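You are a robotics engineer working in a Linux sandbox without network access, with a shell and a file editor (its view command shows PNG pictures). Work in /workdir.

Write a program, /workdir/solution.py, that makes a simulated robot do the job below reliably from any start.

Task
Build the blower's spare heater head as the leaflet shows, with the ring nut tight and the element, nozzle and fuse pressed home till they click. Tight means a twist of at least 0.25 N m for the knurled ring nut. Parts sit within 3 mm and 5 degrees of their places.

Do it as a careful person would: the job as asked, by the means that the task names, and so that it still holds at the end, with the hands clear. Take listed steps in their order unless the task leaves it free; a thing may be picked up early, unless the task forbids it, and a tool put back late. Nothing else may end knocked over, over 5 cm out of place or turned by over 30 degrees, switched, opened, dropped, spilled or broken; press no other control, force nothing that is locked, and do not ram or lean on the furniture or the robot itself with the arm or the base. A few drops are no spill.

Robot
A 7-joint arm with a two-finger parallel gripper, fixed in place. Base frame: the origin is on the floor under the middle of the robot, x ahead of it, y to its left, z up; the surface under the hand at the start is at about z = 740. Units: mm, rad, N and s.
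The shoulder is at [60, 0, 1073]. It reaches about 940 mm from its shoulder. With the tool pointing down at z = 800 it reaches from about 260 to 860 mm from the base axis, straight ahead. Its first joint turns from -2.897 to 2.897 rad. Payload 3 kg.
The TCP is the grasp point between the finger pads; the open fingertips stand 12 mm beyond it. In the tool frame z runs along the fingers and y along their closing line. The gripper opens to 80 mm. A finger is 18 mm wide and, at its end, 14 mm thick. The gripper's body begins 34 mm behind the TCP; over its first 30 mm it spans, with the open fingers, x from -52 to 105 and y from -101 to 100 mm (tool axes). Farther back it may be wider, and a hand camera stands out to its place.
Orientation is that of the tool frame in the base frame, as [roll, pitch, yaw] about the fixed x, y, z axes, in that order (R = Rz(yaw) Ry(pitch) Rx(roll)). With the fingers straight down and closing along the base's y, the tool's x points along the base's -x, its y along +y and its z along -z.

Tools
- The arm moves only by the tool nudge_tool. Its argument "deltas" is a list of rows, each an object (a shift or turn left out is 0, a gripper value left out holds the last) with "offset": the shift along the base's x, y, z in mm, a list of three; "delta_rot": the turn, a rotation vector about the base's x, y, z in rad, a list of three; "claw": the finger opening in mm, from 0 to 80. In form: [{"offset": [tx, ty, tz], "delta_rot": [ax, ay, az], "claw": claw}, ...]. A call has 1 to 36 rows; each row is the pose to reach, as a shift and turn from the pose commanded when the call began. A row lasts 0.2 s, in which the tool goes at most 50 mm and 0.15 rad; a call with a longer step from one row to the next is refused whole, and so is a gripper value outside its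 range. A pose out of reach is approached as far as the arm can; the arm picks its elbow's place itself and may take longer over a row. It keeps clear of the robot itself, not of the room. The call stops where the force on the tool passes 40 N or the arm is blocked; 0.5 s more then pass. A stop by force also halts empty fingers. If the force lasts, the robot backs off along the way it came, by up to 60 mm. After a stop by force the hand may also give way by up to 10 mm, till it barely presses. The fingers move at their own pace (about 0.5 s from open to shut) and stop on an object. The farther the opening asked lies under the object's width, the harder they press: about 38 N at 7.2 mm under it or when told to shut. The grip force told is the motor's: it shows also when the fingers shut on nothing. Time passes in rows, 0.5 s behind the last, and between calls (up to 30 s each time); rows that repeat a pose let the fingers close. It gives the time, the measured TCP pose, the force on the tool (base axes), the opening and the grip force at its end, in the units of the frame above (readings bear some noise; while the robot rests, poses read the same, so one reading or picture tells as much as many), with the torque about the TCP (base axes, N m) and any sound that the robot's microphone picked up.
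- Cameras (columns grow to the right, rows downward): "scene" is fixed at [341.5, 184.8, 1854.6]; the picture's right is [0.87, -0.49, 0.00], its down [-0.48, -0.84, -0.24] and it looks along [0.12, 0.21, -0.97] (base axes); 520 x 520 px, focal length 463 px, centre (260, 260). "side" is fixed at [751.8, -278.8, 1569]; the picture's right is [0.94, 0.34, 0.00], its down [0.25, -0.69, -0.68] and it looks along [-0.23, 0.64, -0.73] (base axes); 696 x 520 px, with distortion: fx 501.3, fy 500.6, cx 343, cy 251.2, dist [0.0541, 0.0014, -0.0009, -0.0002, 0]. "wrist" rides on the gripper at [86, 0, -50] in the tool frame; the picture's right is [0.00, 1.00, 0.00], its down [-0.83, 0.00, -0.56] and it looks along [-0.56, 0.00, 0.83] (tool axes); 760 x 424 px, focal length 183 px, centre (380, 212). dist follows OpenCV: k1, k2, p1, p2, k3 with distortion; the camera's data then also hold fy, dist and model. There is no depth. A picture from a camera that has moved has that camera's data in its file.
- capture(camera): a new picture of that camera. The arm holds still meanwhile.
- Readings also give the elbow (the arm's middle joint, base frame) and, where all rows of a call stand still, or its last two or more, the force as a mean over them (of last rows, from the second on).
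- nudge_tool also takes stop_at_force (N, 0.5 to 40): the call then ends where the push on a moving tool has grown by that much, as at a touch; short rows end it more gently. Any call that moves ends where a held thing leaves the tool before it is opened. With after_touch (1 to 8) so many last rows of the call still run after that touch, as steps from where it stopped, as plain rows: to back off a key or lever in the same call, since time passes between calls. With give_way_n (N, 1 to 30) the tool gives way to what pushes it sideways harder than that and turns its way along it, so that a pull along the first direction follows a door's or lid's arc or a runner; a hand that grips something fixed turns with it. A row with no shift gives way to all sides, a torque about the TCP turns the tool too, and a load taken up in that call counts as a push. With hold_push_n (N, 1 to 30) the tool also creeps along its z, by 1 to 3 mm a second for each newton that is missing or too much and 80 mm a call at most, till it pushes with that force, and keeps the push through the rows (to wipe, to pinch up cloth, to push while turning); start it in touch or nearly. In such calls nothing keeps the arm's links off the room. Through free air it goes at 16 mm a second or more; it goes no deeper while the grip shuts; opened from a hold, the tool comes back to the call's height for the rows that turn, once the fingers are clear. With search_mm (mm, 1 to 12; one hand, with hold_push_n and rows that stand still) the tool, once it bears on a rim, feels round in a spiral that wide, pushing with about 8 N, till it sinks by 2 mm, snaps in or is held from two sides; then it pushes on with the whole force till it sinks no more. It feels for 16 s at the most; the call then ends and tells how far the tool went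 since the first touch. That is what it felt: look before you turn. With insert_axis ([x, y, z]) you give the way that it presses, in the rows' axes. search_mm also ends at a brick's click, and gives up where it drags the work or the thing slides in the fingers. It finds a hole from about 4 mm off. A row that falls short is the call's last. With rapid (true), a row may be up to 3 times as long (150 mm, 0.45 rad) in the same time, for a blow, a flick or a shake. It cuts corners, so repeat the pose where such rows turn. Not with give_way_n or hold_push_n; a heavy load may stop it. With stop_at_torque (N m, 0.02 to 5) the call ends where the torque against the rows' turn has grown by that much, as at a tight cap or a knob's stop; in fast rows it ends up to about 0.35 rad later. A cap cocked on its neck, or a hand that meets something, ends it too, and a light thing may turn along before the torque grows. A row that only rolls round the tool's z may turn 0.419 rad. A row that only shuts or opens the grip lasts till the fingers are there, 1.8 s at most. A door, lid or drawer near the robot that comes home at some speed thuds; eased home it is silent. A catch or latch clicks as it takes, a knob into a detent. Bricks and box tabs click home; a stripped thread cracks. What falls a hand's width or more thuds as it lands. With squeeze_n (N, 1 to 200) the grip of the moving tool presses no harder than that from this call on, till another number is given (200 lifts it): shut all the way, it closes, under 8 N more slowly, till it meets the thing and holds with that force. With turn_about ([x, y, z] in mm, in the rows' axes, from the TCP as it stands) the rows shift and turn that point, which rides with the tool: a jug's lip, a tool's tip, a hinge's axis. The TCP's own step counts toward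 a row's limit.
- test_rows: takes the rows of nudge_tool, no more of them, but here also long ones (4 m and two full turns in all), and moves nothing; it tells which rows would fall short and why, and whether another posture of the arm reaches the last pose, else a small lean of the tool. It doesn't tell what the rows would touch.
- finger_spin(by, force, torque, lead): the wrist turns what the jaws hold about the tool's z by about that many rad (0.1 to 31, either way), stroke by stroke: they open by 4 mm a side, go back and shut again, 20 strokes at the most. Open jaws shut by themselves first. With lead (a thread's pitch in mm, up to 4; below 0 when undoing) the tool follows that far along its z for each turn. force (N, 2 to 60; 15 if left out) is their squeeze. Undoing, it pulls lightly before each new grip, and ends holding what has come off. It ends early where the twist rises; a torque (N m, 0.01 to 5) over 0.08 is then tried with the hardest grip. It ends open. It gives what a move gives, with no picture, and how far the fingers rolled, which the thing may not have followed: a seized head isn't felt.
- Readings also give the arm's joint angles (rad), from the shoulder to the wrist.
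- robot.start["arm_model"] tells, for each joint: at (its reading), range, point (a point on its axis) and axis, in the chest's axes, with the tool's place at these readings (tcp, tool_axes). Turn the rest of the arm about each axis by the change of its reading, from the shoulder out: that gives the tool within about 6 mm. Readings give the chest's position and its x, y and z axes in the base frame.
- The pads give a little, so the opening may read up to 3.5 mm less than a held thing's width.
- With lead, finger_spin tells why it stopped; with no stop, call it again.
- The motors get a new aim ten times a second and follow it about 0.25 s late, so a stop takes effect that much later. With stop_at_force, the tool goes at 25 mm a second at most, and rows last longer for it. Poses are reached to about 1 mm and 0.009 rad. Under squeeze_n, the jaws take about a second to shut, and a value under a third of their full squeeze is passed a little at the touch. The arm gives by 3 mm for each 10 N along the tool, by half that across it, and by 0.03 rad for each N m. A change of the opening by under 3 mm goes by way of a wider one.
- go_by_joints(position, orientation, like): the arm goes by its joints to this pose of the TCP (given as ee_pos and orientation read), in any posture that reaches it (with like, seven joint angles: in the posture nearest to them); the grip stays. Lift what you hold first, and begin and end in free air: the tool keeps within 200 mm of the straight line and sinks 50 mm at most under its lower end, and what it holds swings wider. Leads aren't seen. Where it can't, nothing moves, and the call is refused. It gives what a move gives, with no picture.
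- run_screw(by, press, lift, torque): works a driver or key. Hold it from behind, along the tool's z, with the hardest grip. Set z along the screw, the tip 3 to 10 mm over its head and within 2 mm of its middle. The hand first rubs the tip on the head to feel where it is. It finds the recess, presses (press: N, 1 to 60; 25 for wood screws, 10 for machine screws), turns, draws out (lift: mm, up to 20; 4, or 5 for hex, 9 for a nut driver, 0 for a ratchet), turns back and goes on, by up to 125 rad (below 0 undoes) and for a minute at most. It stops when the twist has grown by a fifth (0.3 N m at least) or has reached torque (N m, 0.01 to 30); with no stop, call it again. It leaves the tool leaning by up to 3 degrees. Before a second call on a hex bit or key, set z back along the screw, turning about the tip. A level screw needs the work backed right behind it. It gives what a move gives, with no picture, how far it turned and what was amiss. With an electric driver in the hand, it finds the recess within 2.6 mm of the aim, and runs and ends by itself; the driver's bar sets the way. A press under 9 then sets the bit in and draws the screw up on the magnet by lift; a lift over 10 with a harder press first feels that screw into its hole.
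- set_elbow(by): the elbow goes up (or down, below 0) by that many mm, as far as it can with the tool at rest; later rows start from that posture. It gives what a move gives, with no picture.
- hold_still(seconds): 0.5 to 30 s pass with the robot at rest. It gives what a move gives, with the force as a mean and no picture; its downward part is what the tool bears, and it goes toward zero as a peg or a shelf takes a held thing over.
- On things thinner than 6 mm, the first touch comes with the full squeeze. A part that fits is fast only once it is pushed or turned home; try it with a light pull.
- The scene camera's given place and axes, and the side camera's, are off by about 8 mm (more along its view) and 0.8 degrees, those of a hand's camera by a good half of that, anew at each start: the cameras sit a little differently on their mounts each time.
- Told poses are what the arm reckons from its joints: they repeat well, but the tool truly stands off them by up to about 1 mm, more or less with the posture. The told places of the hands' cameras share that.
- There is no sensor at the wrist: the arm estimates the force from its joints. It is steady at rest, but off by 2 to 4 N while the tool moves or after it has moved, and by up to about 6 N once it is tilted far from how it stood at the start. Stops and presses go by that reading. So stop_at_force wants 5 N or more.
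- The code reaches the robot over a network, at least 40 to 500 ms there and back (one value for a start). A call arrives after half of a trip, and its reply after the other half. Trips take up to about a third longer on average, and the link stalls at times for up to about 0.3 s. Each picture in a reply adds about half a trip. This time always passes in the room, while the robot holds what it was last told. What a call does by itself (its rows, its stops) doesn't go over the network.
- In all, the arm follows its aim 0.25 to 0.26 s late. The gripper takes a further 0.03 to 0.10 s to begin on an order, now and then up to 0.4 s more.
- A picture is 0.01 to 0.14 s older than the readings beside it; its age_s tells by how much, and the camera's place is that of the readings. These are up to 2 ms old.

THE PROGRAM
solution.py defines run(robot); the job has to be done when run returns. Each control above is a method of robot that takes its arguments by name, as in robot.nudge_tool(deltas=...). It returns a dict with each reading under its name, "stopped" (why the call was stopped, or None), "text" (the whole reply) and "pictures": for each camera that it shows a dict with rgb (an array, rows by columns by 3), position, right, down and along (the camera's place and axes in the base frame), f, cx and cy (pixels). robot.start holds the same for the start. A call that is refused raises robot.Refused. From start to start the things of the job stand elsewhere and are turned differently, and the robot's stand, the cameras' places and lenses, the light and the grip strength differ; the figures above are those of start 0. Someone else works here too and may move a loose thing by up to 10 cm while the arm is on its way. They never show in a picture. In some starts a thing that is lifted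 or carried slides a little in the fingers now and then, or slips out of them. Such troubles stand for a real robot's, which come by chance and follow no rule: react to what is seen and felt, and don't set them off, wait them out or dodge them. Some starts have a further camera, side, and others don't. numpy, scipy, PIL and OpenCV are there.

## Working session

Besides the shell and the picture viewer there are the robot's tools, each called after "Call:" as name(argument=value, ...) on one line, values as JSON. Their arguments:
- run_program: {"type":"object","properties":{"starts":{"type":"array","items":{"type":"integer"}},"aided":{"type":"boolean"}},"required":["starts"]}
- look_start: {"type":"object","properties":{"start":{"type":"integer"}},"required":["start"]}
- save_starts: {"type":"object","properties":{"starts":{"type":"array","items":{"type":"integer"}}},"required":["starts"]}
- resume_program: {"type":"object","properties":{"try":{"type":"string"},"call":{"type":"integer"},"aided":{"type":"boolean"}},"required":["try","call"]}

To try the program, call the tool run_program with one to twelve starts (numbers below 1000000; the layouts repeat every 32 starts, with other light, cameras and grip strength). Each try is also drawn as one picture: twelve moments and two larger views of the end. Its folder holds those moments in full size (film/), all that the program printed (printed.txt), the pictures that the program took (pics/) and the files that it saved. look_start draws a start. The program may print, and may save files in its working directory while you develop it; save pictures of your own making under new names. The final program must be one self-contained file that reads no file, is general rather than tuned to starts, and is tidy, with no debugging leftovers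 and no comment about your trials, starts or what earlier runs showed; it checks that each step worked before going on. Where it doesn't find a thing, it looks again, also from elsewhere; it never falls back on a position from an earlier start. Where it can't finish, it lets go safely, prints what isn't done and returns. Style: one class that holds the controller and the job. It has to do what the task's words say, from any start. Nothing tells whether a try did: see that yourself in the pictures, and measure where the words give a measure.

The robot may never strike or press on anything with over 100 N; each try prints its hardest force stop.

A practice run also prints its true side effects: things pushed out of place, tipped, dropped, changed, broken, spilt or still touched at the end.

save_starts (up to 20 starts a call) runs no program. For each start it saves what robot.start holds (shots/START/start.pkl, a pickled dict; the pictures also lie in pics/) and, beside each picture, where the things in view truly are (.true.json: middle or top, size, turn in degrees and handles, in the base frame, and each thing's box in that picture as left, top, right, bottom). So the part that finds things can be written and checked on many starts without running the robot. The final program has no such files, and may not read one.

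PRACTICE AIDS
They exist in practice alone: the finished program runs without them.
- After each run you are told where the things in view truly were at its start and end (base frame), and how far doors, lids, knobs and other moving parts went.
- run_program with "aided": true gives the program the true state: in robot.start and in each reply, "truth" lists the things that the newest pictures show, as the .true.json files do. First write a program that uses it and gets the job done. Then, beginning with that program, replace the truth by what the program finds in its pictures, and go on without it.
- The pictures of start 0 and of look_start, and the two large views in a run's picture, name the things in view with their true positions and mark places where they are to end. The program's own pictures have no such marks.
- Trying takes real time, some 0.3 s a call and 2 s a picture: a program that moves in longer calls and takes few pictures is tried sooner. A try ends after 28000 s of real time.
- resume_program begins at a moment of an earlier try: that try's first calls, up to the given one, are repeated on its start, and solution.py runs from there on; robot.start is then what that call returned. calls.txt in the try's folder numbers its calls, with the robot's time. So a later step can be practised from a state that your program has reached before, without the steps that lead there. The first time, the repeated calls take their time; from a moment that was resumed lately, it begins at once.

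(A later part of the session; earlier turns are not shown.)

```bash
cd /workdir; cat src/b2_arm.py src/c_table.py src/d_find.py
```

```text
# ---------------------------------------------------------------- the hand and the arm

def hand_solids(opening):
    """The gripper with its fingers, cable box and camera, in the tool frame."""
    solids = [block([0, 0, -47], [20.5, 101, 13]), block([0, 0, -84], [28, 101, 24]),
              block([-39.1, 0, -59], [11.1, 20, 21]),
              block([92.3, 0, -60.5], [9.5, 13, 11.5], [0, -0.597, 0]),
              block([55, 0, -77.5], [26, 7, 7], [0, -0.443, 0])]
    for s in (-1, 1):
        solids += [block([0, s * (opening / 2 + 7), 1], [9, 7, 11]),
                   block([0, s * (opening / 2 + 15), -22], [10.5, 12, 12])]
    return solids


def hand_points(opening):
    points = []
    for solid in hand_solids(opening):
        cells = grid(*(np.linspace(-1, 1, 2 + int(h // 7)) for h in solid.half))
        points.append(cells[np.abs(cells).max(1) == 1] * solid.half @ solid.R.T + solid.p)
    return np.vstack(points)


def make_arm(start):
    """Joint axes and enclosing spheres (link, centre, radius) at the starting posture."""
    model = start["arm_model"]
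    chest = np.array(start["chest position"], float)
    point, axis = np.array(model["point"]) + chest, unit(np.array(model["axis"], float))
    tcp = np.array(model["tcp"]) + chest
    R = Rotation.from_matrix(np.array(model["tool_axes"]).T).as_matrix()
    wrist, forearm, pitch = point[5], axis[4], axis[5]
    spheres = [(3, point[3], 85), (5, wrist, 56)]
    spheres += [(4, wrist - back * forearm + side * pitch, radius) for back, side, radius in
                ((320, 0, 66), (255, 0, 62), (200, 30, 62), (135, 65, 50), (70, 80, 52), (0, 45, 58), (0, 85, 60))]
    spheres += [(6, tcp - back * R[:, 2], 52) for back in (140, 175, 210, 250)]
    links, centres, radii = map(np.array, zip(*spheres))
    return Record(at=np.array(model["at"]), range=np.array(model["range"]), point=point, axis=axis, tcp=tcp, R=R,
                  links=links, centres=centres, radii=radii.astype(float), shoulder=point[0],
                  cross=np.cross(np.eye(3), axis[:, None, :]))


def link_motions(arm, q):
    """How each link has turned and shifted from the starting posture, for many postures."""
    R, t, turns, shifts = np.eye(3), np.zeros(3), [], []
    for k, angle in enumerate((q - arm.at).T[..., None, None]):
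        step = np.eye(3) + np.sin(angle) * arm.cross[k] + (1 - np.cos(angle)) * (arm.cross[k] @ arm.cross[k])
        t = t + (R @ (arm.point[k] - step @ arm.point[k])[..., None])[..., 0]
        R = R @ step
        turns.append(R)
        shifts.append(t)
    return np.stack(turns, 1), np.stack(shifts, 1)


def tool_poses(arm, q):
    R, t = link_motions(arm, q)
    return R[:, 6] @ arm.tcp + t[:, 6], R[:, 6] @ arm.R


def arm_spheres(arm, q):
    R, t = link_motions(arm, q)
    return np.einsum("nsij,sj->nsi", R[:, arm.links], arm.centres) + t[:, arm.links]


def solve_arm(arm, q, p, R, rounds=5):
    """Postures near q that reach the tool poses with the elbow up, and by how much they miss."""
    low, high = arm.range.T
    weight = np.array([1, 1, 0.25, 1, 1, 1, 1])
    for k in range(rounds + 1):
        turns, shifts = link_motions(arm, q)
        tcp = turns[:, 6] @ arm.tcp + shifts[:, 6]
        error = np.hstack([(p - tcp) / 400, rot_vector(R @ (turns[:, 6] @ arm.R).swapaxes(1, 2))])
        if k == rounds:
            return q, 400 * np.linalg.norm(error, axis=1)
        axes = np.einsum("nkij,kj->nki", turns, arm.axis)
        points = np.einsum("nkij,kj->nki", turns, arm.point) + shifts
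        J = np.concatenate([np.cross(axes, tcp[:, None] - points) / 400, axes], 2).swapaxes(1, 2)
        settle = np.zeros_like(q)
        settle[:, 2] = -0.125 * np.sin(2 * q[:, 2]) * (k < rounds - 2)
        wanted = error - (J @ settle[..., None])[..., 0]
        JW = J * weight
        step = settle + (JW.swapaxes(1, 2) @ np.linalg.solve(
            JW @ J.swapaxes(1, 2) + 1e-3 * np.eye(6), wanted[..., None]))[..., 0]
        q = np.clip(q + step / np.maximum(np.abs(step).max(1, keepdims=True) / 0.5, 1), low, high)


def joint_room(arm, q):
    """The least distance of any joint from its limits; a nearly straight elbow counts as a limit."""
    low, high = arm.range.T.copy()
    low[3] = 0.55
    return np.minimum(q - low, high - q).min(-1)


def settle_arm(arm, q, p, R, rounds):
    q, miss = solve_arm(arm, q, p, R, rounds)
    return q, np.where((miss < 1) & (np.abs(q[:, 2]) < 0.3), joint_room(arm, q), -1)


def to_polar(arm, p, R):
    """Tool poses as bearing, radius, height, lean (a level rotation vector) and twist."""
    d = p - arm.shoulder
    bearing = np.arctan2(d[..., 1], d[..., 0])
    axis = np.cross(-UP, R[..., 2])
    lean = unit(axis) * np.arctan2(np.linalg.norm(axis, axis=-1), -R[..., 2, 2])[..., None]
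    upright = rot(-lean) @ R @ TOOL_DOWN
    middle = -arm.range[6].mean()
    twist = wrap(np.arctan2(upright[..., 1, 0], upright[..., 0, 0]) - bearing - middle) + middle
    lean = (rot_z(-bearing) @ lean[..., None])[..., 0]
    return np.stack([bearing, np.hypot(d[..., 0], d[..., 1]), p[..., 2], lean[..., 0], lean[..., 1], twist], -1)


def from_polar(arm, c):
    flat = c.reshape(-1, 6)
    p = at_height(arm.shoulder, 0) + flat[:, 1:2] * heading(flat[:, 0]) + flat[:, 2:3] * UP
    R = rot_z(flat[:, 0]) @ rot(flat[:, 3:] * [1, 1, 0]) @ rot_z(flat[:, 5]) @ TOOL_DOWN
    return p.reshape(c.shape[:-1] + (3,)), R.reshape(c.shape[:-1] + (3, 3))


def postures(arm, p, R):
    """Postures for tool poses and their room to the joint limits (-1 where the pose is out of reach).

    They are those that the arm comes to from an easy upright one, unless a flipped wrist does much better.
    """
    goal = to_polar(arm, p, R)
    easy = goal * [1, 0, 0, 0, 0, 1] + [0, 480, 1000, 0, 0, 0]
    q = np.tile([0.0, 0.0, 0.0, 2.2, 0.0, 0.94, 0.0], (len(p), 1))
    q[:, 0], q[:, 6] = goal[:, 0], -goal[:, 5]
    for t in (0, 0.25, 0.5, 0.75):
        q, _ = solve_arm(arm, q, *from_polar(arm, easy + t * (goal - easy)), rounds=2)
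    q, slack = settle_arm(arm, q, p, R, 8)
    for side in (-1, 1):
        poor = np.flatnonzero((slack < 0.2) & (R[:, 2, 2] > -0.85))
        if len(poor):
            seed = np.tile([0.0, 0.7, 0.0, 1.8, 2.1 * side, 0.9, 0.4 * side], (len(poor), 1))
            seed[:, 0] = goal[poor, 0]
            other, room = settle_arm(arm, seed, p[poor], R[poor], 14)
            better = room > slack[poor] + 0.1
            q[poor[better]], slack[poor[better]] = other[better], room[better]
    return q, slack


# ---------------------------------------------------------------- the table and the hand camera

def hand_mask(view, mount, opening, load=()):
    """1 where the hand camera sees past the gripper and the convex pieces of its load."""
    camera = Record(o=mount.p, A=mount.R, K=view.K)
    free = np.ones(view.log.shape[:2], np.uint8)
    clouds = [grid(*[(-1, 1)] * 3) * (solid.half + 0.5) + solid.p for solid in hand_solids(opening)[5:]]
    for cloud in clouds + list(load):
        pixels = np.clip(project(camera, cloud), -3000, 3000)
        cv2.fillConvexPoly(free, cv2.convexHull(pixels.astype(np.int32)), 0)
    free[int(project(camera, np.array([22.0, 0, -33]))[1]):] = 0
    return cv2.erode(free, np.ones((7, 7)), borderValue=0).astype(np.float32)


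def tones_at(view, points):
    """The tones that a view shows at points in space, and which of them it has in free sight."""
    pixels = project(view, points)
    return tones(sample(view.log, pixels)), sample(view.free, pixels) > 0.99


def table_tone(view, points):
    """The commonest greyish colour that the view shows at those points."""
    t, seen = tones_at(view, points)
    t = t[seen & (np.abs(t[..., 1:]) < 0.2).all(-1)]
    if len(t) < 20:
        return np.median(tones(view.log[::8, ::8]).reshape(-1, 3), 0)
    near = (np.abs(t - t[::1 + len(t) // 200, None]) < [0.15, 0.03, 0.03]).all(2)
    return np.median(t[near[near.sum(1).argmax()]], 0)


def like_table(t):
    return np.clip(1.5 * (1.1 - np.linalg.norm(t / [0.35, 0.07, 0.07], axis=-1)), -1, 1)


def like_board(t):
    return np.clip((np.minimum(-t[..., 1], -t[..., 2]) - 0.07) / 0.06, 0, 1)


def find_table(views, centre, yaws, slack, cell):
    """The frame of the rectangle that best holds the table's colour; x points away from the robot."""
    size, band = (TABLE_HALF // cell).astype(int) * 2 + 1, int(60 // cell) * 2
    found = []
    for yaw in yaws:
        points = plan_points(centre, yaw, TABLE_HALF + slack + 70, cell)
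        votes = np.zeros(points.shape[:2], np.float32)
        for view in views:
            t, seen = tones_at(view, points)
            votes += np.maximum(like_table(t - view.tone), 2 * like_board(t - view.tone) - 1) * seen
        inner, middle, outer = (cv2.boxFilter(votes, -1, (size + k * band)[::-1].tolist(), normalize=False,
                                              borderType=cv2.BORDER_CONSTANT) for k in (-1, 0, 1))
        score = 3 * middle - outer - 0.9 * inner
        found.append((score.max(), points.reshape(-1, 3)[score.argmax()], yaw))
    _, centre, yaw = max(found, key=lambda f: f[0])
    return pose(centre, rot_z(yaw if centre @ heading(yaw) > 0 else yaw + np.pi))


def mount_camera(views, mount):
    for view in views:
        camera = compose(view.tool, mount)
        view.o, view.A = camera.p, camera.R


def table_marks(view, points, cell):
    """The fine pattern of the bare table on a level grid, and where the view shows it well."""
    t, seen = tones_at(view, points)
    d = points - view.o
    plain = like_table(cv2.GaussianBlur(t, (0, 0), 3 / cell) - view.tone) > 0
    good = seen & plain & (np.hypot(d[..., 0], d[..., 1]) < -1.15 * d[..., 2])
    pattern = cv2.GaussianBlur(t[..., 0], (0, 0), 1.2) - cv2.GaussianBlur(t[..., 0], (0, 0), 5)
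    return pattern, cv2.erode((good & (pattern < 0.06)).astype(np.uint8), np.ones((25, 25)), borderValue=0)


def peak_offset(before, peak, after):
    return 0.5 * (before - after) / np.minimum(before - 2 * peak + after, -1e-9)


def match_marks(a, b, reach, half=10):
    """Grid places (row, column) of the same marks in two patterns."""
    both, edge = a[1] & b[1], half + reach + 1
    both[:edge] = both[-edge:] = both[:, :edge] = both[:, -edge:] = 0
    corners = cv2.goodFeaturesToTrack(a[0], 80, 0.01, 12, mask=both, blockSize=7)
    pairs = []
    for x, y in [] if corners is None else corners[:, 0].astype(int):
        fit = cv2.matchTemplate(b[0][y - edge + 1:y + edge, x - edge + 1:x + edge],
                                a[0][y - half:y + half + 1, x - half:x + half + 1], cv2.TM_CCOEFF_NORMED)
        j, i = np.unravel_index(fit.argmax(), fit.shape)
        if fit[j, i] > 0.72 and 0 < min(i, j) and max(i, j) < 2 * reach:
            pairs.append([[y, x], [y + j - reach + peak_offset(*fit[j - 1:j + 2, i]),
                                   x + i - reach + peak_offset(*fit[j, i - 1:i + 2])]])
    return np.array(pairs).reshape(-1, 2, 2)


def align_by_marks(views, mount, points, slack, give):
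    """The hand camera's pose on the tool that makes the table's marks agree between the views."""
    def shifted(x):
        return compose(pose(x[:3], rot(x[3:] / 100)), mount)

    def misfit(x):
        mount_camera(views, shifted(x))
        gaps = [(onto_level(a, pa, TABLE_Z) - onto_level(b, pb, TABLE_Z))[:, :2].ravel() for a, pa, b, pb in pairs]
        return np.concatenate(gaps + [x / np.repeat([give, 3], 3)])

    steps = np.array([points[1, 0], points[0, 1]]) - points[0, 0]
    cell, x, pairs = np.linalg.norm(steps[0]), np.zeros(6), []
    mount_camera(views, mount)
    marks = [table_marks(view, points, cell) for view in views]
    for i, j in itertools.combinations(range(len(views)), 2):
        places = points[0, 0] + match_marks(marks[i], marks[j], int(slack / cell)) @ steps
        pairs.append((views[i], project(views[i], places[:, 0]), views[j], project(views[j], places[:, 1])))
    for scale in (2.0, 0.4):
        x = least_squares(misfit, x, loss="cauchy", f_scale=scale).x
    return shifted(x)


def align_by_fingers(views, mount):
    """The hand camera's place on the tool that puts the wide open fingers where the views show them."""
    lines = np.array([[(8.78, 40.5, 9.61), (8.78, 47, 9.61)], [(8.78, 49.38, -4), (8.78, 49.38, 7.5)],
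                      [(8.78, 54.36, -4), (8.78, 54.36, 7.5)], [(9.28, 57.08, -8.71), (10.28, 63.58, -19.71)],
                      [(6.5, 48.19, -5.65), (-6.5, 48.19, -5.65)], [(-8.82, 42, -5.42), (-8.82, 46.5, -5.42)],
                      [(10.48, 65.19, -24), (10.48, 65.19, -30)]])
    fingers = Record(edges=np.vstack([segment(a * [1, side, 1], b * [1, side, 1], 7) for a, b in lines for side in (-1, 1)]),
                     walls=[], inner=[], bore=None, core=np.zeros((1, 3)))
    views = [Record(o=mount.p, A=mount.R, K=view.K, soft=view.soft, free=np.ones_like(view.free)) for view in views]
    fit = fit_outline(fingers, pose(np.zeros(3)), views, [1.5, 1.5, 1.5, 1e-4, 1e-4, 1e-4])
    return compose(inverse(fit.frame), mount) if fit.support > 0.5 else mount


def calibrate(views, mount, points):
    for slack, give in ((22, 20.0), (5, 0.01)):
        mount = align_by_fingers(views, align_by_marks(views, mount, points, slack, give))
    mount_camera(views, mount)
    return mount


# ---------------------------------------------------------------- finding things by their colours

def colour_votes(t, colour):
    """How much tones, measured against the table's, look like the named colour."""
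    light, red, blue = np.moveaxis(t, -1, 0)
    if colour == "light":
        return np.clip(light, -1, 0.6)
    measure = {"green": like_board(t),
               "pale": np.minimum(light / 0.3 + 0.1, 3 - np.abs(red - blue - 0.1) / 0.09),
               "tan": np.minimum((red - blue - 0.15) / 0.2, red / 0.05 + 1),
               "amber": np.minimum((red - blue - 0.4) / 0.3, (0.62 - red) / 0.2),
               "copper": np.minimum((red - blue - 0.4) / 0.3, (red - 0.24) / 0.14),
               "brass": (red - blue - 0.35) / 1.2,
               "blue": (blue - red - 0.2) / 0.35}[colour]
    return np.clip(measure, 0, 1)


def coat_match(thing, frame, views, solids):
    """How well (0 to 1) the views show a part's colour where it would be with that pose."""
    if thing.coat is None:
        return 1.0
    points = frame.p + (0.9 * thing.skin + 0.05 * thing.length * UP) @ frame.R.T
    votes = []
    for view in views:
        t, seen = tones_at(view, points)
        votes.extend(colour_votes(t - view.tone, thing.coat[0])[seen & ~hidden(solids, view.o, points, 0)])
    return np.clip(np.mean(votes) / thing.coat[1], 0, 1) if votes else 0.0


def make_layers(views, points):
    """A function that gives the views' mean vote for a colour at some height over a level grid."""
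    steps = np.array([points[0, 1], points[1, 0]]) - points[0, 0]

    def warp(view, image, z):
        H = view.K @ view.A.T @ np.array([*steps, points[0, 0] + z * UP - view.o]).T
        return cv2.warpPerspective(image, H, points.shape[1::-1], flags=cv2.INTER_LINEAR | cv2.WARP_INVERSE_MAP)

    def weight(view):
        """A view counts where it is free and looks down steeply."""
        fall = -unit(rays(view, grid(*map(np.arange, view.free.shape))[:, ::-1]))[:, 2].reshape(view.free.shape)
        return (view.free * np.maximum(fall * np.abs(fall) - 0.2, 0)).astype(np.float32)

    weights = [weight(view) for view in views]

    @functools.lru_cache(maxsize=2)
    def votes(colour):
        return [w * colour_votes(tones(view.log) - view.tone, colour) for view, w in zip(views, weights)]

    @functools.lru_cache(maxsize=48)
    def layer(colour, z):
        total, count = (sum(warp(*pair, z) for pair in zip(views, images)) for images in (votes(colour), weights))
        return total / (count + 0.12)

    return layer


def propose(thing, layer, points, floors, solids, count):
    """The likeliest places of a thing on the grid, as (score, pose), leaving out those within solids."""
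    steps = np.array([points[1, 0], points[0, 1]]) - points[0, 0]
    rows, columns = points.shape[:2]
    found = []
    for (R, lift, probes), floor in itertools.product(thing.postures, floors):
        middle = R @ thing.core.mean(0) * [1, 1, 0]
        score = np.zeros((rows, columns), np.float32)
        for colour, weight, places in probes:
            for place in places @ R.T - middle:
                i, j = np.rint(steps @ place / (steps[0] @ steps[0])).astype(int)
                if abs(i) < rows and abs(j) < columns:
                    votes = layer(colour, 4 * round((place[2] + lift + floor) / 4))
                    score[max(-i, 0):rows - i, max(-j, 0):columns - j] += (
                        weight / len(places) * votes[max(i, 0):rows + i, max(j, 0):columns + j])
        peaks = np.flatnonzero((score == cv2.dilate(score, np.ones((7, 7)))) & (score > 0.15))
        peaks = peaks[np.argsort(-score.flat[peaks])[:60]]
        feet = points.reshape(-1, 3)[peaks] - middle + (lift + floor) * UP
        free = clearance(solids, feet[:, None] + thing.core @ R.T) > 2
        found += [(float(s), pose(p, R)) for s, p in zip(score.flat[peaks][free][:count], feet[free])]
    standing, lying = [], []
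    for score, frame in sorted(found, key=lambda f: -f[0]):
        chosen = standing if tilt_of(frame) < 0.1 else lying
        if len(chosen) < count and all(gap(frame, other) > 30 for _, other in chosen):
            chosen.append((score, frame))
    return standing + lying


# ---------------------------------------------------------------- fitting outlines

def outline(thing, frame, view, solids):
    """Points and tangents of the thing's edges and silhouette that the view should show."""
    eye = (view.o - frame.p) @ frame.R
    edges = [thing.edges]
    for a, b in thing.walls:
        count = int((b[1] - a[1]) / 4)
        cosine = (a[0] + (a[0] - b[0]) / (b[1] - a[1]) * (a[1] - eye[2])) / max(np.hypot(*eye[:2]), 1e-6)
        for side in (-1, 1) if count > 1 and abs(cosine) < 0.95 else ():
            out = heading(np.arctan2(eye[1], eye[0]) + side * np.arccos(cosine))
            edges.append(segment(a[0] * out + a[1] * UP, b[0] * out + b[1] * UP, count + 2)[1:-1])
    edges = np.vstack(edges)
    shown = ~hidden(thing.inner, eye, edges[:, :3], -0.5)
    if thing.bore and not 0 < eye[2] < thing.length:
        near = int(eye[2] > 0)
        exits = edges[:, :2] + (eye[:2] - edges[:, :2]) * (near * thing.length - edges[:, 2:3]) / (eye[2] - edges[:, 2:3])
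        shown |= np.maximum(np.hypot(*exits.T) - thing.bore[near], np.hypot(*edges[:, :2].T) - max(thing.bore)) < 0.1
    edges = edges[shown]
    points, tangents = edges[:, :3] @ frame.R.T + frame.p, edges[:, 3:] @ frame.R.T
    shown = (sample(view.free, project(view, points)) > 0.99) & ~hidden(solids, view.o, points, -0.6)
    return points[shown], tangents[shown]


def edge_profiles(view, pixels, normals, offsets):
    """How crisp an edge (0 to 1) crosses each normal at those offsets, which are half a pixel apart."""
    wider = np.r_[offsets[0] - 0.5, offsets, offsets[-1] + 0.5]
    line = pixels[:, None] + wider[:, None] * normals[:, None]
    along = normals[:, None, ::-1] * [1, -1]
    colours = sum(sample(view.soft, line + k * along) for k in (-1, 0, 1)) / 3
    step = tones(colours[:, 2:] - colours[:, :-2]) / (colours.mean((1, 2))[:, None, None] + 15)
    strength = np.linalg.norm(step * [1, 0.6, 0.6], axis=2)
    return strength / (strength + 0.07)


def fit_outline(thing, frame, views, spread, solids=(), pivot=None):
    """The pose near `frame` that puts the thing's outline on edges, and how well the pictures bear it out.

    `spread` holds the likely shifts and turns, along and about the axes of `pivot`.
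    """
    pivot = pivot or pose(frame.p + frame.R @ thing.core.mean(0))
    moves = np.kron(np.eye(2), pivot.R) * spread
    x, dice = np.zeros(6), np.random.default_rng(0)

    def moved(x):
        shift, turn = np.split(moves @ x, 2)
        return pose(pivot.p + shift + rot(turn) @ (frame.p - pivot.p), rot(turn) @ frame.R)

    def measure(x, scale):
        """Per outline point: pixels gained for each unit of x, the edge profile and the tolerance."""
        rows, now = [], moved(x)
        for view in views:
            points, tangents = outline(thing, now, view, solids)
            pixels = project(view, points)
            normals = unit(project(view, points + tangents) - pixels)[:, ::-1] * [1, -1]
            pull = np.stack([((project(view, points + 0.1 * d) - pixels) * normals).sum(1) / 0.1 for d in np.eye(3)], 1)
            J = np.hstack([pull, np.cross(points - pivot.p - moves[:3] @ x, pull)]) @ moves
            rows.append((view, pixels, normals, J, np.hypot(0.45, 0.35 * np.linalg.norm(pull, axis=1))))
        J, tolerance = np.vstack([row[3] for row in rows]), np.concatenate([row[4] for row in rows])
        if len(J) < 12:
            return None
        reach = np.ceil(np.clip(2.2 * scale * np.percentile(np.linalg.norm(J, axis=1), 80), 4, 40))
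        offsets = np.arange(-reach, reach + 0.1, 0.5)
        crisp = np.vstack([edge_profiles(*row[:3], offsets) for row in rows])
        return J, offsets, crisp, tolerance, [len(row[1]) for row in rows]

    for scale in (1.0, 0.4, 0, 0, 0, 0, 0):
        seen = measure(x, scale)
        if seen is None:
            return Record(frame=frame, support=0.0, least=0.0, count=0)
        J, offsets, crisp, tolerance, counts = seen
        if scale:
            step = np.zeros(6)
            for width in scale * np.array([1, 0.5, 0.25, 0.12]):
                blur = max(1.0, 0.6 * width * np.median(np.linalg.norm(J, axis=1)))
                ridges = ndimage.gaussian_filter1d(crisp, blur) - 0.7 * ndimage.gaussian_filter1d(crisp, 3 * blur + 3)
                trials = step + width * np.vstack([np.zeros(6), dice.normal(size=(500, 6))])
                index = np.clip(np.rint(2 * (trials @ J.T - offsets[0])), 0, len(offsets) - 1).astype(int)
                gain = ridges[np.arange(len(J)), index].mean(1) - 0.0015 * ((x + trials) ** 2).sum(1)
                step = trials[gain.argmax()]
        else:
            before, peak, after = crisp[:, :-2], crisp[:, 1:-1], crisp[:, 2:]
            place = offsets[1:-1] + 0.5 * np.clip(peak_offset(before, peak, after), -0.5, 0.5)
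            worth = peak * (peak >= before) * (peak > after) * np.exp(-(place / tolerance[:, None]) ** 2 / 4.5)
            best = np.arange(len(J)), worth.argmax(1)
            weight = (worth[best] * peak[best] / tolerance ** 2)[:, None]
            step = np.linalg.solve(J.T @ (weight * J) + 4 * np.eye(6), (weight * J).T @ place[best] - 4 * x)
        x = x + step
    by_view = [part.mean() for part in np.split(worth[best], np.cumsum(counts)) if len(part) >= 0.5 * max(counts)]
    return Record(frame=moved(x), support=worth[best].mean(), least=min(by_view), count=len(J))
```

```bash
cd /workdir; cat src/f_control.py
```

```text
# ---------------------------------------------------------------- the controller and the job

class Trouble(Exception):
    """A step can't be finished."""


class HeaterHead:
    """Moves the arm, keeps track of the things on the table and builds the heater head."""

    def __init__(self, robot):
        self.robot = robot
        self.arm = make_arm(robot.start)
        self.snaps = self.pops = 0                  # how often a part was heard to click home, or to come loose
        self.note(robot.start)
        self.aim, self.doubt = self.tool, 0.3       # the commanded pose, and its variance
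        self.opening = self.width
        first = make_view(robot.start["pictures"]["wrist"])
        self.mount = compose(inverse(self.tool), pose(first.o, first.A))
        self.out_of_reach = []                      # tool poses to which no way was found
        self.table = None
        self.things = {}                            # name: pose of its foot
        self.last_seen = {}                         # name: where a thing was before it went missing
        self.missed = {}                            # name: where a single look last failed to show a thing
        self.fitted, self.done = [], []             # the parts on the housing, and the steps that are finished
        self.held = self.grip = None                # the part in the hand and its pose in the tool frame
        self.grip_view = self.grip_width = None     # the picture and the opening when that pose was last measured

    # ---- readings and plain moves

    def note(self, reply):
        self.tool = pose(reply["ee_pos"], Rotation.from_euler("xyz", reply["orientation"]).as_matrix())
        self.joints = np.array(reply["joint angles"], float)
        self.force = np.array(reply["wrist_force"], float)
        self.torque = np.array(reply["ft_torque"], float)
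        self.width = reply["width"]
        return self.listen(reply)

    def listen(self, reply):
        for line in reply["text"].splitlines():
            if line.startswith("heard"):
                self.snaps += line.count("snap")
                self.pops += line.count("pop")
        return reply

    def send(self, poses, opening=None, free=True, **options):
        """Goes through tool poses; False if the arm was stopped. `free`: nothing bears on the tool."""
        for first in range(0, len(poses), 36):
            part = poses[first:first + 36]
            rows = [{"offset": (goal.p - self.aim.p).tolist(),
                     "delta_rot": rot_vector(goal.R @ self.aim.R.T).tolist()} for goal in part]
            if opening is not None:
                self.opening = opening
                rows = [dict(row, claw=float(opening)) for row in rows]
            reply = self.note(self.robot.nudge_tool(deltas=rows, **options))
            if reply["stopped"] or "out of reach" in reply["text"]:
                self.resume_from([self.aim] + part, "row's line" in reply["text"])
                return False
            self.aim = part[-1]
        if free:
            gain = self.doubt / (self.doubt + 0.25)
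            self.doubt = self.doubt * (1 - gain) + 0.004
            self.aim = between(self.aim, self.tool, gain)
        return True

    def resume_from(self, path, on_path):
        """Works out where a stopped call has left the commanded pose."""
        self.aim = self.tool
        if on_path:
            self.aim = min((between(a, b, t) for a, b in zip(path, path[1:]) for t in np.linspace(0, 1, 11)),
                           key=lambda place: gap(place, self.tool))
        self.doubt += 0.2 if on_path else 1.0

    def line(self, goal, step=30.0, **options):
        """A straight move at `step` mm a row."""
        count = int(np.ceil(max(np.linalg.norm(goal.p - self.aim.p) / step,
                                np.linalg.norm(rot_vector(goal.R @ self.aim.R.T)) / 0.1, 1)))
        return self.send([between(self.aim, goal, k / count) for k in range(1, count + 1)] + [goal], **options)

    def shift(self, by, step=30.0, **options):
        return self.line(pose(self.aim.p + by, self.aim.R), step, **options)

    def set_fingers(self, opening, **options):
        self.send([self.aim], opening, free=False, **options)

    def rest(self, seconds=0.5):
        self.note(self.robot.hold_still(seconds=seconds))

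    # ---- keeping clear

    def solids(self, skip=()):
        return [solid for name, frame in self.things.items() if name not in skip
                for solid in placed(frame, SHAPES[name].solids)]

    def obstacles(self, skip=()):
        """The table, the walls and shelf round it, the robot's base and the things that are known."""
        deep, wide = TABLE_HALF
        room = [block([0, 0, -50], [deep, wide, 50]), block([deep + 494, 0, 0], [500, 3000, 3000]),
                block([0, wide + 494, 0], [3000, 500, 3000]), block([300, -wide - 560, 0], [600, 500, 3000])]
        if "leaflet" not in self.things:
            room.append(block([0, 0, 0], [deep, wide, 265]))
        return placed(self.table, room) + [column(self.arm.shoulder, 130, 600, 1183)] + self.solids(skip)

    def room(self, p, R, q, solids, opening=None, load=None):
        """Clearance of the hand, its load and the arm from the solids, for many poses."""
        points = hand_points(self.width if opening is None else opening)
        if load is not None:
            points = np.vstack([points, load])
        return np.minimum(clearance(solids, p[:, None] + points @ R.swapaxes(1, 2)),
                          clearance(solids, arm_spheres(self.arm, q), self.arm.radii))

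    def load(self):
        return None if self.held is None else SHAPES[self.held].skin @ self.grip.R.T + self.grip.p

    def follow(self, p, R, first):
        """The postures that the arm would take along a path, or None if it can't follow it."""
        q, track = first[None], []
        for k in range(len(p)):
            q, miss = solve_arm(self.arm, q, p[k:k + 1], R[k:k + 1], rounds=3)
            if miss[0] > 3:
                return None
            track.append(q[0])
        return np.array(track)

    def routes(self, goal, other_way):
        """Ways to the goal as rows of poses: up, round the robot and down; the shortest first.

        With `other_way` the hand twists the other way round.
        """
        ends = np.array([to_polar(self.arm, end.p, end.R) for end in (self.aim, goal)])
        ends[1, 5] -= 2 * np.pi * np.sign(ends[1, 5] - ends[0, 5]) * other_way
        found = {}
        for height, radius, lean in itertools.product(
                (0, 860, 920, 980, 1040, 1100, 1150), (1000, 700, 580, 450), (1, 0)):
            raised = ends.copy()
            raised[:, 2] = np.maximum(ends[:, 2], height)
            drawn = raised * [1, 1, 1, lean, lean, 1]
            drawn[:, 1] = np.clip(ends[:, 1], 330, radius)
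            for corners in ([raised[0], drawn[0], drawn[1], raised[1]], [drawn[0], drawn[1]]):
                corners = np.array([ends[0], *corners, ends[1]])
                legs = np.diff(corners, axis=0)
                far = np.maximum(corners[1:, 1], corners[:-1, 1])
                counts = np.ceil(np.maximum(
                    np.linalg.norm([legs[:, 0] * far, legs[:, 1], legs[:, 2]], axis=0) / 36,
                    (np.abs(legs[:, 0] + legs[:, 5]) + np.linalg.norm(legs[:, 3:5], axis=1)
                     + np.abs(legs[:, 0]) * np.linalg.norm(ends[:, 3:5], axis=1).max()) / 0.135) - 1e-6)
                rows = [a + leg * min(k / n, 1) for a, leg, n in zip(corners, legs, counts.astype(int)) if n
                        for k in range(1, n + 2)]
                rows = np.array(rows or [ends[1]])
                found[rows.round(2).tobytes()] = rows
        return [from_polar(self.arm, rows) for rows in sorted(found.values(), key=len)]

    def plan_route(self, goal, opening=None, other_way=False):
        """The shortest route that keeps well clear, else the clearest; None if all of them touch."""
        solids, best, best_lack = self.obstacles(), None, 20.0
        opening = max(self.width, opening or 0)
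        for p, R in self.routes(goal, other_way):
            p, R = np.vstack([self.aim.p, p]), np.concatenate([self.aim.R[None], R])
            q = self.follow(p, R, self.joints)
            if q is None:
                continue
            room = self.room(p, R, q, solids, opening, self.load())
            run = np.r_[0, np.cumsum(np.linalg.norm(np.diff(p, axis=0), axis=1))]
            wanted = np.minimum(26, np.minimum(room[0] + 0.1 * run, room[-1] + 0.1 * (run[-1] - run)) - 1)
            lack = (wanted - room).max() + 10 * max(0.0, min(0.08, *joint_room(self.arm, q[[0, -1]]))
                                                    - joint_room(self.arm, q).min())
            if lack < best_lack and room.min() > min(5, room[0] - 1, room[-1] - 1):
                best, best_lack = [pose(*row) for row in zip(p[1:], R[1:])], lack
                if lack <= 0:
                    break
        return best

    def travel(self, goal, opening=None):
        """Goes to a pose through free air; False if there is no way or the arm was stopped."""
        self.centre_elbow()
        route = self.plan_route(goal, opening)
        if route is None and self.change_posture(goal):
            route = self.plan_route(goal, opening)
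        route = route or self.plan_route(goal, opening, other_way=True)
        if route is None:
            self.out_of_reach.append(goal)
        if route is None or not self.send(route, opening):
            return False
        self.centre_elbow()
        return gap(self.tool, goal) < 6

    def swing_joints(self, goal, q, margin):
        """Goes by the joints into the posture q at the goal, if the sweep keeps that far from everything."""
        swept = np.linspace(self.joints, q, 30)
        if self.room(*tool_poses(self.arm, swept), swept, self.obstacles(), load=self.load()).min() < margin:
            return False
        try:
            reply = self.robot.go_by_joints(position=goal.p.tolist(), like=q.tolist(),
                                            orientation=Rotation.from_matrix(goal.R).as_euler("xyz").tolist())
        except self.robot.Refused:
            return False
        self.note(reply)
        self.resume_from([goal, goal], not reply["stopped"])
        return not reply["stopped"]

    def raise_elbow(self):
        """Lifts an elbow that has drifted aside, with the tool at rest."""
        for _ in range(2):
            if abs(np.sin(self.joints[1]) * np.sin(self.joints[2])) > 0.17:
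                self.note(self.robot.set_elbow(by=200))
                self.doubt += 0.1

    def centre_elbow(self):
        """Brings the elbow back into the upright plane, for which all moves are planned; the tool may stray meanwhile."""
        q = self.joints.copy()
        if abs(q[2]) > 0.22:
            if abs(q[2]) > np.pi / 2:
                q[:3] = wrap(q[0] + np.pi), -q[1], wrap(q[2] + np.pi)
            q, slack = settle_arm(self.arm, q[None], self.aim.p[None], self.aim.R[None], 24)
            if slack[0] > 0.03:
                self.swing_joints(self.aim, q[0], 12)
            self.raise_elbow()

    def change_posture(self, goal):
        """Rises and swings the joints into the posture from which rows can reach the goal."""
        q, slack = postures(self.arm, goal.p[None], goal.R[None])
        ends = np.array([to_polar(self.arm, end.p, end.R) for end in (goal, self.aim)])
        for radius, height in ((600, 1060), (520, 1130)) if slack[0] > 0 else ():
            raised = ends.copy()
            raised[:, 1], raised[:, 2] = radius, height
            there, here = (pose(*from_polar(self.arm, end)) for end in raised)
            wanted = self.follow(*from_polar(self.arm, np.linspace(ends[0], raised[0], 12)), q[0])
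            route = wanted is not None and self.plan_route(here)
            if route and self.send(route) and self.swing_joints(there, wanted[-1], 30):
                return True
        return False

    # ---- looking

    def glance(self):
        """A picture from the hand camera, with the arm at rest."""
        self.rest()
        view = make_view(self.listen(self.robot.capture(camera="wrist"))["pictures"]["wrist"])
        load = [piece @ self.grip.R.T + self.grip.p for piece in SHAPES[self.held].pieces] if self.held else []
        view.tool, view.free = self.tool, hand_mask(view, self.mount, self.width, load)
        mount_camera([view], self.mount)
        view.tone = table_tone(view, self.table_points(20.0))
        return view

    def measure_grip(self, view):
        """Sees how the held part sits in the fingers, where it may have slid down."""
        thing, down = SHAPES[self.held], -UP @ self.tool.R * [1, 0, 1]
        own = Record(o=self.mount.p, A=self.mount.R, K=view.K, soft=view.soft, free=hand_mask(view, self.mount, self.width))

        def attempt(guess, shift, turn):
            spread = np.array([shift, 0.1, shift, 0.002, turn, 1e-5])
            return fit_outline(thing, guess, [own], spread, pivot=pose(np.zeros(3)))

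        found = attempt(self.grip, 0.5, 0.008)
        part = (own.free > 0) & (cv2.dilate(view.free, np.ones((5, 5))) == 0)
        narrowed = self.width < self.grip_width - 2.5
        if narrowed or self.grip_view is None or likeness(self.grip_view, view, part) < 0.76:
            slid = max((attempt(pose(self.grip.p + way * down, self.grip.R), 2.5, 0.004)
                        for way in np.arange(3, min(thing.length, 40), 6)), key=lambda other: other.support)
            plain = slid.support > max(1.4 * found.support, 0.42) and slid.count > 29
            if (narrowed or plain) and (slid.frame.p - self.grip.p) @ down > 0:
                found = attempt(slid.frame, 1.0, 0.008)
        if found.support > SEEN:
            self.grip, self.grip_view, self.grip_width = found.frame, view, self.width

    def holds(self, name):
        return -7 < self.width - FITTINGS[name].width < 2.5

    def loaded(self):
        return self.width > 3

    def on_table(self, point, margin):
        return (np.abs((point - self.table.p) @ self.table.R)[:2] < TABLE_HALF - margin).all()

    def table_points(self, cell):
        return plan_points(self.table.p, yaw_of(self.table), TABLE_HALF - 10, cell)

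    def look_at(self, spot, height, side, slant, opening=None):
        """A picture of a spot from about that height over it, with the camera toward `side` + pi."""
        options = grid(side + np.linspace(-np.pi, np.pi, 16, endpoint=False), (-0.25, 0.0, 0.25, 0.5),
                       (0, 30, 70, 140), (0, 70, 150))
        R = np.array([tool_axes(a, lean) for a, lean, _, _ in options])
        inward = unit(at_height(self.arm.shoulder, spot[2]) - spot)
        eye = spot + (height + options[:, 2:3]) * UP - slant * height * heading(options[:, 0]) + options[:, 3:] * inward
        p = eye - R @ self.mount.p
        q, slack = postures(self.arm, p, R)
        room = self.room(p, R, q, self.obstacles(), load=self.load())
        seen = np.einsum("ni,nij->nj", spot - eye, R @ self.mount.R)
        below = np.arctan2(seen[:, 1], seen[:, 2])
        cost = (np.abs(options[:, 0] - side) + options[:, 2] / 70 + options[:, 3] / 100
                + 2 * np.abs(below + 0.15) + 3 * np.maximum(0.3 - slack, 0))
        cost[(room < 20) | (slack < 0.08) | (np.abs(below + 0.2) > 0.4)] = np.inf
        for k in np.argsort(cost)[:4]:
            if np.isfinite(cost[k]) and self.travel(pose(p[k], R[k]), opening):
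                return self.glance()
        return None

    def bearing(self, point):
        d = point - self.arm.shoulder
        return np.arctan2(d[1], d[0])

    def first_look(self):
        """Finds the table roughly in the pictures taken at the start."""
        views = [make_view(picture) for picture in self.robot.start["pictures"].values()]
        ahead = plan_points(self.arm.shoulder, 0.0, 850, 12.0)
        ahead = ahead[(np.abs(np.linalg.norm(ahead - at_height(self.arm.shoulder, TABLE_Z), axis=2) - 600) < 250)
                      & (ahead[..., 0] > 100)]
        for name, view in zip(self.robot.start["pictures"], views):
            if name == "wrist":
                view.free = hand_mask(view, self.mount, self.width)
            view.tone = table_tone(view, ahead)
        rough = find_table(views, self.tool.p, np.radians(np.arange(-90, 90, 3)), 700, 20.0)
        self.table = find_table(views, rough.p, yaw_of(rough) + np.radians(np.arange(-3, 3.1, 0.5)), 40, 5.0)

    def survey_views(self, opening=None, shift=0.0):
        """Pictures of the whole table from above everything that stands on it."""
        across = np.array([-390, -130, 130, 390]) * -np.sign((self.tool.p - self.table.p) @ self.table.R[:, 1] + 0.1)
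        views = []
        for x, y, twist in [(-200, y, 0.5) for y in across] + [(20, y, 2.5) for y in across[::-1]]:
            spot = self.table.p + self.table.R @ [x - shift, y + shift, 0]
            views.append(self.look_at(spot, 350, self.bearing(spot) + twist, 0.1, opening))
        return [view for view in views if view is not None]
```

```bash
cd /workdir; cat src/g_look.py
```

```text
    # ---- knowing where things are

    def fit(self, name, frame, views, spread, pivot=None):
        return fit_outline(SHAPES[name], frame, views, np.array(spread, float), self.solids([name]), pivot)

    def fit_freely(self, name, frame, views, slack=3.0):
        """Fits a loose thing; one that turns out to stand straight or lie flat is fitted again as such."""
        if name not in FITTINGS:
            return self.fit(name, frame, views, [slack, slack, 0.5, 1e-4, 1e-4, 0.01 * slack])
        thing = SHAPES[name]
        found = self.fit(name, frame, views, [slack] * 3 + [slack * np.clip(1.2 / thing.length, 0.02, 0.07)] * 3)
        if tilt_of(found.frame) < (0.8 if self.threaded(name, found.frame) else 0.09):
            straight = pose(found.frame.p + thing.length / 2 * (found.frame.R[:, 2] - UP), rot_z(yaw_of(frame)))
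            found = self.fit(name, straight, views, [1, 1, 1, 0.001, 0.001, 1e-5])
        elif abs(found.frame.R[2, 2]) < 0.15:
            axis = found.frame.R[:, 2]
            level = unit(axis * [1, 1, 0])
            flat = pose(found.frame.p + thing.length / 2 * (axis - level), rot(swing(axis, level)) @ found.frame.R)
            flat = self.fit(name, flat, views, [1, 1, 1, 1e-4, 1e-4, 0.02])
            found = flat if flat.support > found.support - 0.04 else found
        floor = self.seat(name).p[2] if self.on_stack(name, found.frame) else TABLE_Z
        sunk = floor - found.frame.p[2] - (thing.skin @ found.frame.R[2]).min()
        trust = np.clip(1.2 - sunk / 12, 0.5, 1) * coat_match(thing, found.frame, views, self.solids([name]))
        found.support, found.least = trust * found.support, trust * found.least
        return found

    def guesses(self, name, frame):
        """Poses near the given one that a thing may have instead: higher, lower, turned, tipped, end for end."""
        def about(point, turn, lift=0.0):
            return pose(point + rot(turn) @ (frame.p - point) + lift * UP, rot(turn) @ frame.R)

        if name not in FITTINGS:
            return [about(frame.p + frame.R @ TOWER, turn * UP) for turn in (-0.13, -0.06, 0.06, 0.13)]
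        length, fallen = SHAPES[name].length, name in self.last_seen
        middle, level = frame.p + frame.R[:, 2] * length / 2, unit(np.cross(UP, frame.R[:, 2]))
        found = [lifted(frame, z) for z in (-7, 7)]
        if self.on_stack(name, frame):
            heights = np.arange(self.seat(name).p[2], self.seat(name, FITTINGS[name].mouth + 8).p[2], 7)
            found += [pose(at_height(frame.p, z), frame.R) for z in heights] + self.perches(name) * fallen
        if length < 60:
            found += [about(middle, turn) for turn in ring(0.35, 0, 6)]
            found += [pose(frame.p + by, frame.R) for by in ring(9, 0, 5)]
        if abs(frame.R[2, 2]) < 0.8:
            found += [about(middle, yaw * UP) for yaw in (-0.25, 0.25)]
            found += [pose(frame.p + by * length * frame.R[:, 2], frame.R) for by in (-0.13, 0.13)]
            found += [about(middle, pitch * level, lift + abs(pitch) * length / 2)
                      for pitch, lift in grid((-0.5, -0.25, 0.25, 0.5), (-8, 6))]
            found += [about(middle + by * frame.R[:, 2], np.pi * unit(np.cross(level, frame.R[:, 2]))) for by in (-3, 3)]
        elif fallen and length > 60:
            found += [about(frame.p, turn) for turn in ring(0.2, 0, 6)]
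        if abs(frame.R[2, 2]) > 0.3:
            found.append(pose(middle - length / 2 * UP, rot_z(yaw_of(frame))))
        return found

    def fit_thoroughly(self, name, frame, views):
        """Fits a loose thing from many first guesses, and again from the best of them while that helps."""
        best = self.fit_freely(name, frame, views)
        for _ in range(3):
            before = best
            best = max([best] + [self.fit_freely(name, guess, views) for guess in self.guesses(name, frame)],
                       key=lambda found: found.support)
            frame = best.frame
            if best.support < before.support + 0.03:
                break
        if name in self.last_seen and name in ("nut", "guard", "nozzle", "fuse") and abs(frame.R[2, 2]) > 0.8:
            flipped = self.fit_freely(name, upended(name, frame), views)
            if flipped.support > best.support + 0.02 * frame.R[2, 2]:
                best = flipped
        return best

    def put(self, name, frame):
        """Notes a thing's pose; what is fitted goes along with the housing."""
        if name == "housing" and name in self.things:
            motion = compose(frame, inverse(self.things[name]))
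            self.things.update({part: compose(motion, self.things[part]) for part in self.fitted})
        self.things[name] = frame

    def middle(self, name):
        frame = self.things[name]
        return frame.p + frame.R @ SHAPES[name].core.mean(0)

    def scan(self, views, points, lost=()):
        """Checks the known things against the views and looks on the grid for those that are missing."""
        missing = []
        for name in SHAPES:
            if name == self.held or name in self.fitted:
                continue
            if name in lost or name not in self.things:
                missing.append(name)
            elif name != "leaflet" and np.linalg.norm(points - self.things[name].p, axis=2).min() < 40:
                found = self.fit_freely(name, self.things[name], nearest(views, self.things[name]), 1.5)
                if found.count > len(SHAPES[name].edges) and found.support < SEEN:
                    missing.append(name)
        layer = make_layers(views, points)
        for k, name in enumerate(missing):
            options = self.candidates(name, layer, points, missing[k:] + self.fitted * (name == "housing"))
            if name in self.things and name != "housing":
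                self.last_seen[name] = self.things.pop(name).p
            best, merit = None, 0.15
            for score, frame in options:
                found = self.fit_freely(name, frame, nearest(views, frame))
                if found.support > SEEN and min(score, 1.3) * found.support > merit:
                    best, merit = found.frame, min(score, 1.3) * found.support
            if best is None and name in lost:
                best = self.find_leaning(name, [frame for _, frame in options], views)
            if best is not None:
                self.put(name, self.fit_thoroughly(name, best, nearest(views, best)).frame)

    def candidates(self, name, layer, points, unsure):
        """Likely poses of a thing as (score, pose), clear of all others except those whose places are unsure."""
        solids = [Record(**{**vars(s), "half": s.half + 4 * (other == "leaflet")})
                  for other, frame in self.things.items() if other not in unsure
                  for s in placed(frame, SHAPES[other].solids)]
        floors, count = ((0, 9), 5) if name in FITTINGS else ((0,), 3)
        options = propose(SHAPES[name], layer, points, floors, solids, count)
        if name == "element" and "element board" in self.things:
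            stand = compose(self.things["element board"], ELEMENT_STAND)
            options = [(1.3, stand)] + [option for option in options if np.linalg.norm(option[1].p - stand.p) > 15]
        if name in self.last_seen and name == self.next_part() and "housing" in self.things:
            options += [(1.0, place) for place in [self.resting(name), *self.perches(name)]]
        return options

    def find_leaning(self, name, frames, views):
        """The pose of a part that leans on the housing, starting from those poses that lie flat by it; or None."""
        for frame in frames if name in FITTINGS and "housing" in self.things else ():
            if tilt_of(frame) > 1 and np.linalg.norm(frame.p - self.things["housing"].p) < 190:
                found = self.fit_thoroughly(name, frame, nearest(views, frame))
                if found.support > SEEN + 0.07:
                    return found.frame
        return None

    def survey(self):
        """Looks over the whole table, sets the hand camera right and finds the things."""
        views = self.survey_views(80.0)
        if len(views) < 4:
            raise Trouble("the table can't be looked over")
        self.mount = calibrate(views, self.mount, self.table_points(1.5))
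        for view in views:
            view.free = hand_mask(view, self.mount, self.width)
        self.table = find_table(views, self.table.p, yaw_of(self.table) + np.radians(np.arange(-2, 2.1, 0.5)), 30, 4.0)
        self.scan(views, self.table_points(3.0))
        for name in SHAPES:
            if name not in self.things and "board" not in name:
                self.search(name)

    def search(self, name):
        """Looks for a thing round its last place, then over the whole table."""
        spot = self.middle(name) if name in self.things else self.last_seen.get(name)
        for attempt in range(0 if spot is not None else 1, 3):
            if attempt == 0:
                spot = at_height(spot, TABLE_Z)
                views = [self.look_at(spot, 290, self.bearing(spot) + twist, 0.3) for twist in (-0.9, 0.9, 2.7)]
                points = plan_points(spot, yaw_of(self.table), 210, 3.0)
            else:
                views, points = self.survey_views(shift=60.0 * (attempt - 1)), self.table_points(3.0)
            views = [view for view in views if view is not None]
            before = self.things.get(name)
            if len(views) > 1:
                self.scan(views, points, lost=[name])
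            if name in self.things and self.things[name] is not before:
                return
        raise Trouble(f"the {name} can't be found")

    def inspect(self, name):
        """Measures a thing from close by and from two sides, searching for it if it isn't there."""
        for _ in range(4):
            if name in self.things:
                spot = self.middle(name)
                twists = sorted((-0.1, 2.0), key=lambda t: abs(t - to_polar(self.arm, self.aim.p, self.aim.R)[5]))
                height = 175 if name == "housing" else 105 + 0.45 * SHAPES[name].length
                views = [self.look_at(spot, height, self.bearing(spot) + twist, 0.5) for twist in twists]
                views = [view for view in views if view is not None]
                found = views and self.fit_thoroughly(name, self.things[name], views)
                if found and found.least > SEEN:
                    self.put(name, found.frame)
                    return views
            self.search(name)
        raise Trouble(f"the {name} can't be made out")

    def find_pins(self, views):
        """Sees at which end a lying element has its pins and how they are turned; False if they can't be seen."""
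        rolls, views = np.arange(60) * np.pi / 60, list(views)
        for _ in range(2):
            frame, found = self.things["element"], []
            views.append(self.look_at(frame.p, 90, np.arctan2(frame.R[1, 2], frame.R[0, 2]), 0.7))
            views = [view for view in views if view is not None]
            for end in frame, self.fit_freely("element", upended("element", frame), views).frame:
                pins = end.p + PINS @ (end.R @ rot_z(rolls)).swapaxes(1, 2)
                solids = self.solids(["element"]) + placed(end, SHAPES["element"].inner[1:])
                shown = np.array([~hidden(solids, view.o, pins.reshape(-1, 3), 0).reshape(pins.shape[:2]) for view in views])
                votes = np.array([colour_votes(tones_at(view, pins)[0] - view.tone, "brass") for view in views])
                score = ndimage.gaussian_filter1d((votes * shown).sum((0, 2)) / (shown.sum((0, 2)) + 5), 2, mode="wrap")
                found.append((score.max(), score.max() - score.min(), turned(end, rolls[score.argmax()])))
            _, contrast, best = max(found, key=lambda other: other[0])
            self.things["element"] = best if contrast > 0.1 else upended("element", frame)
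            if contrast > 0.1 and best.R[:, 2] @ frame.R[:, 2] > 0:
                return True
        return False
```

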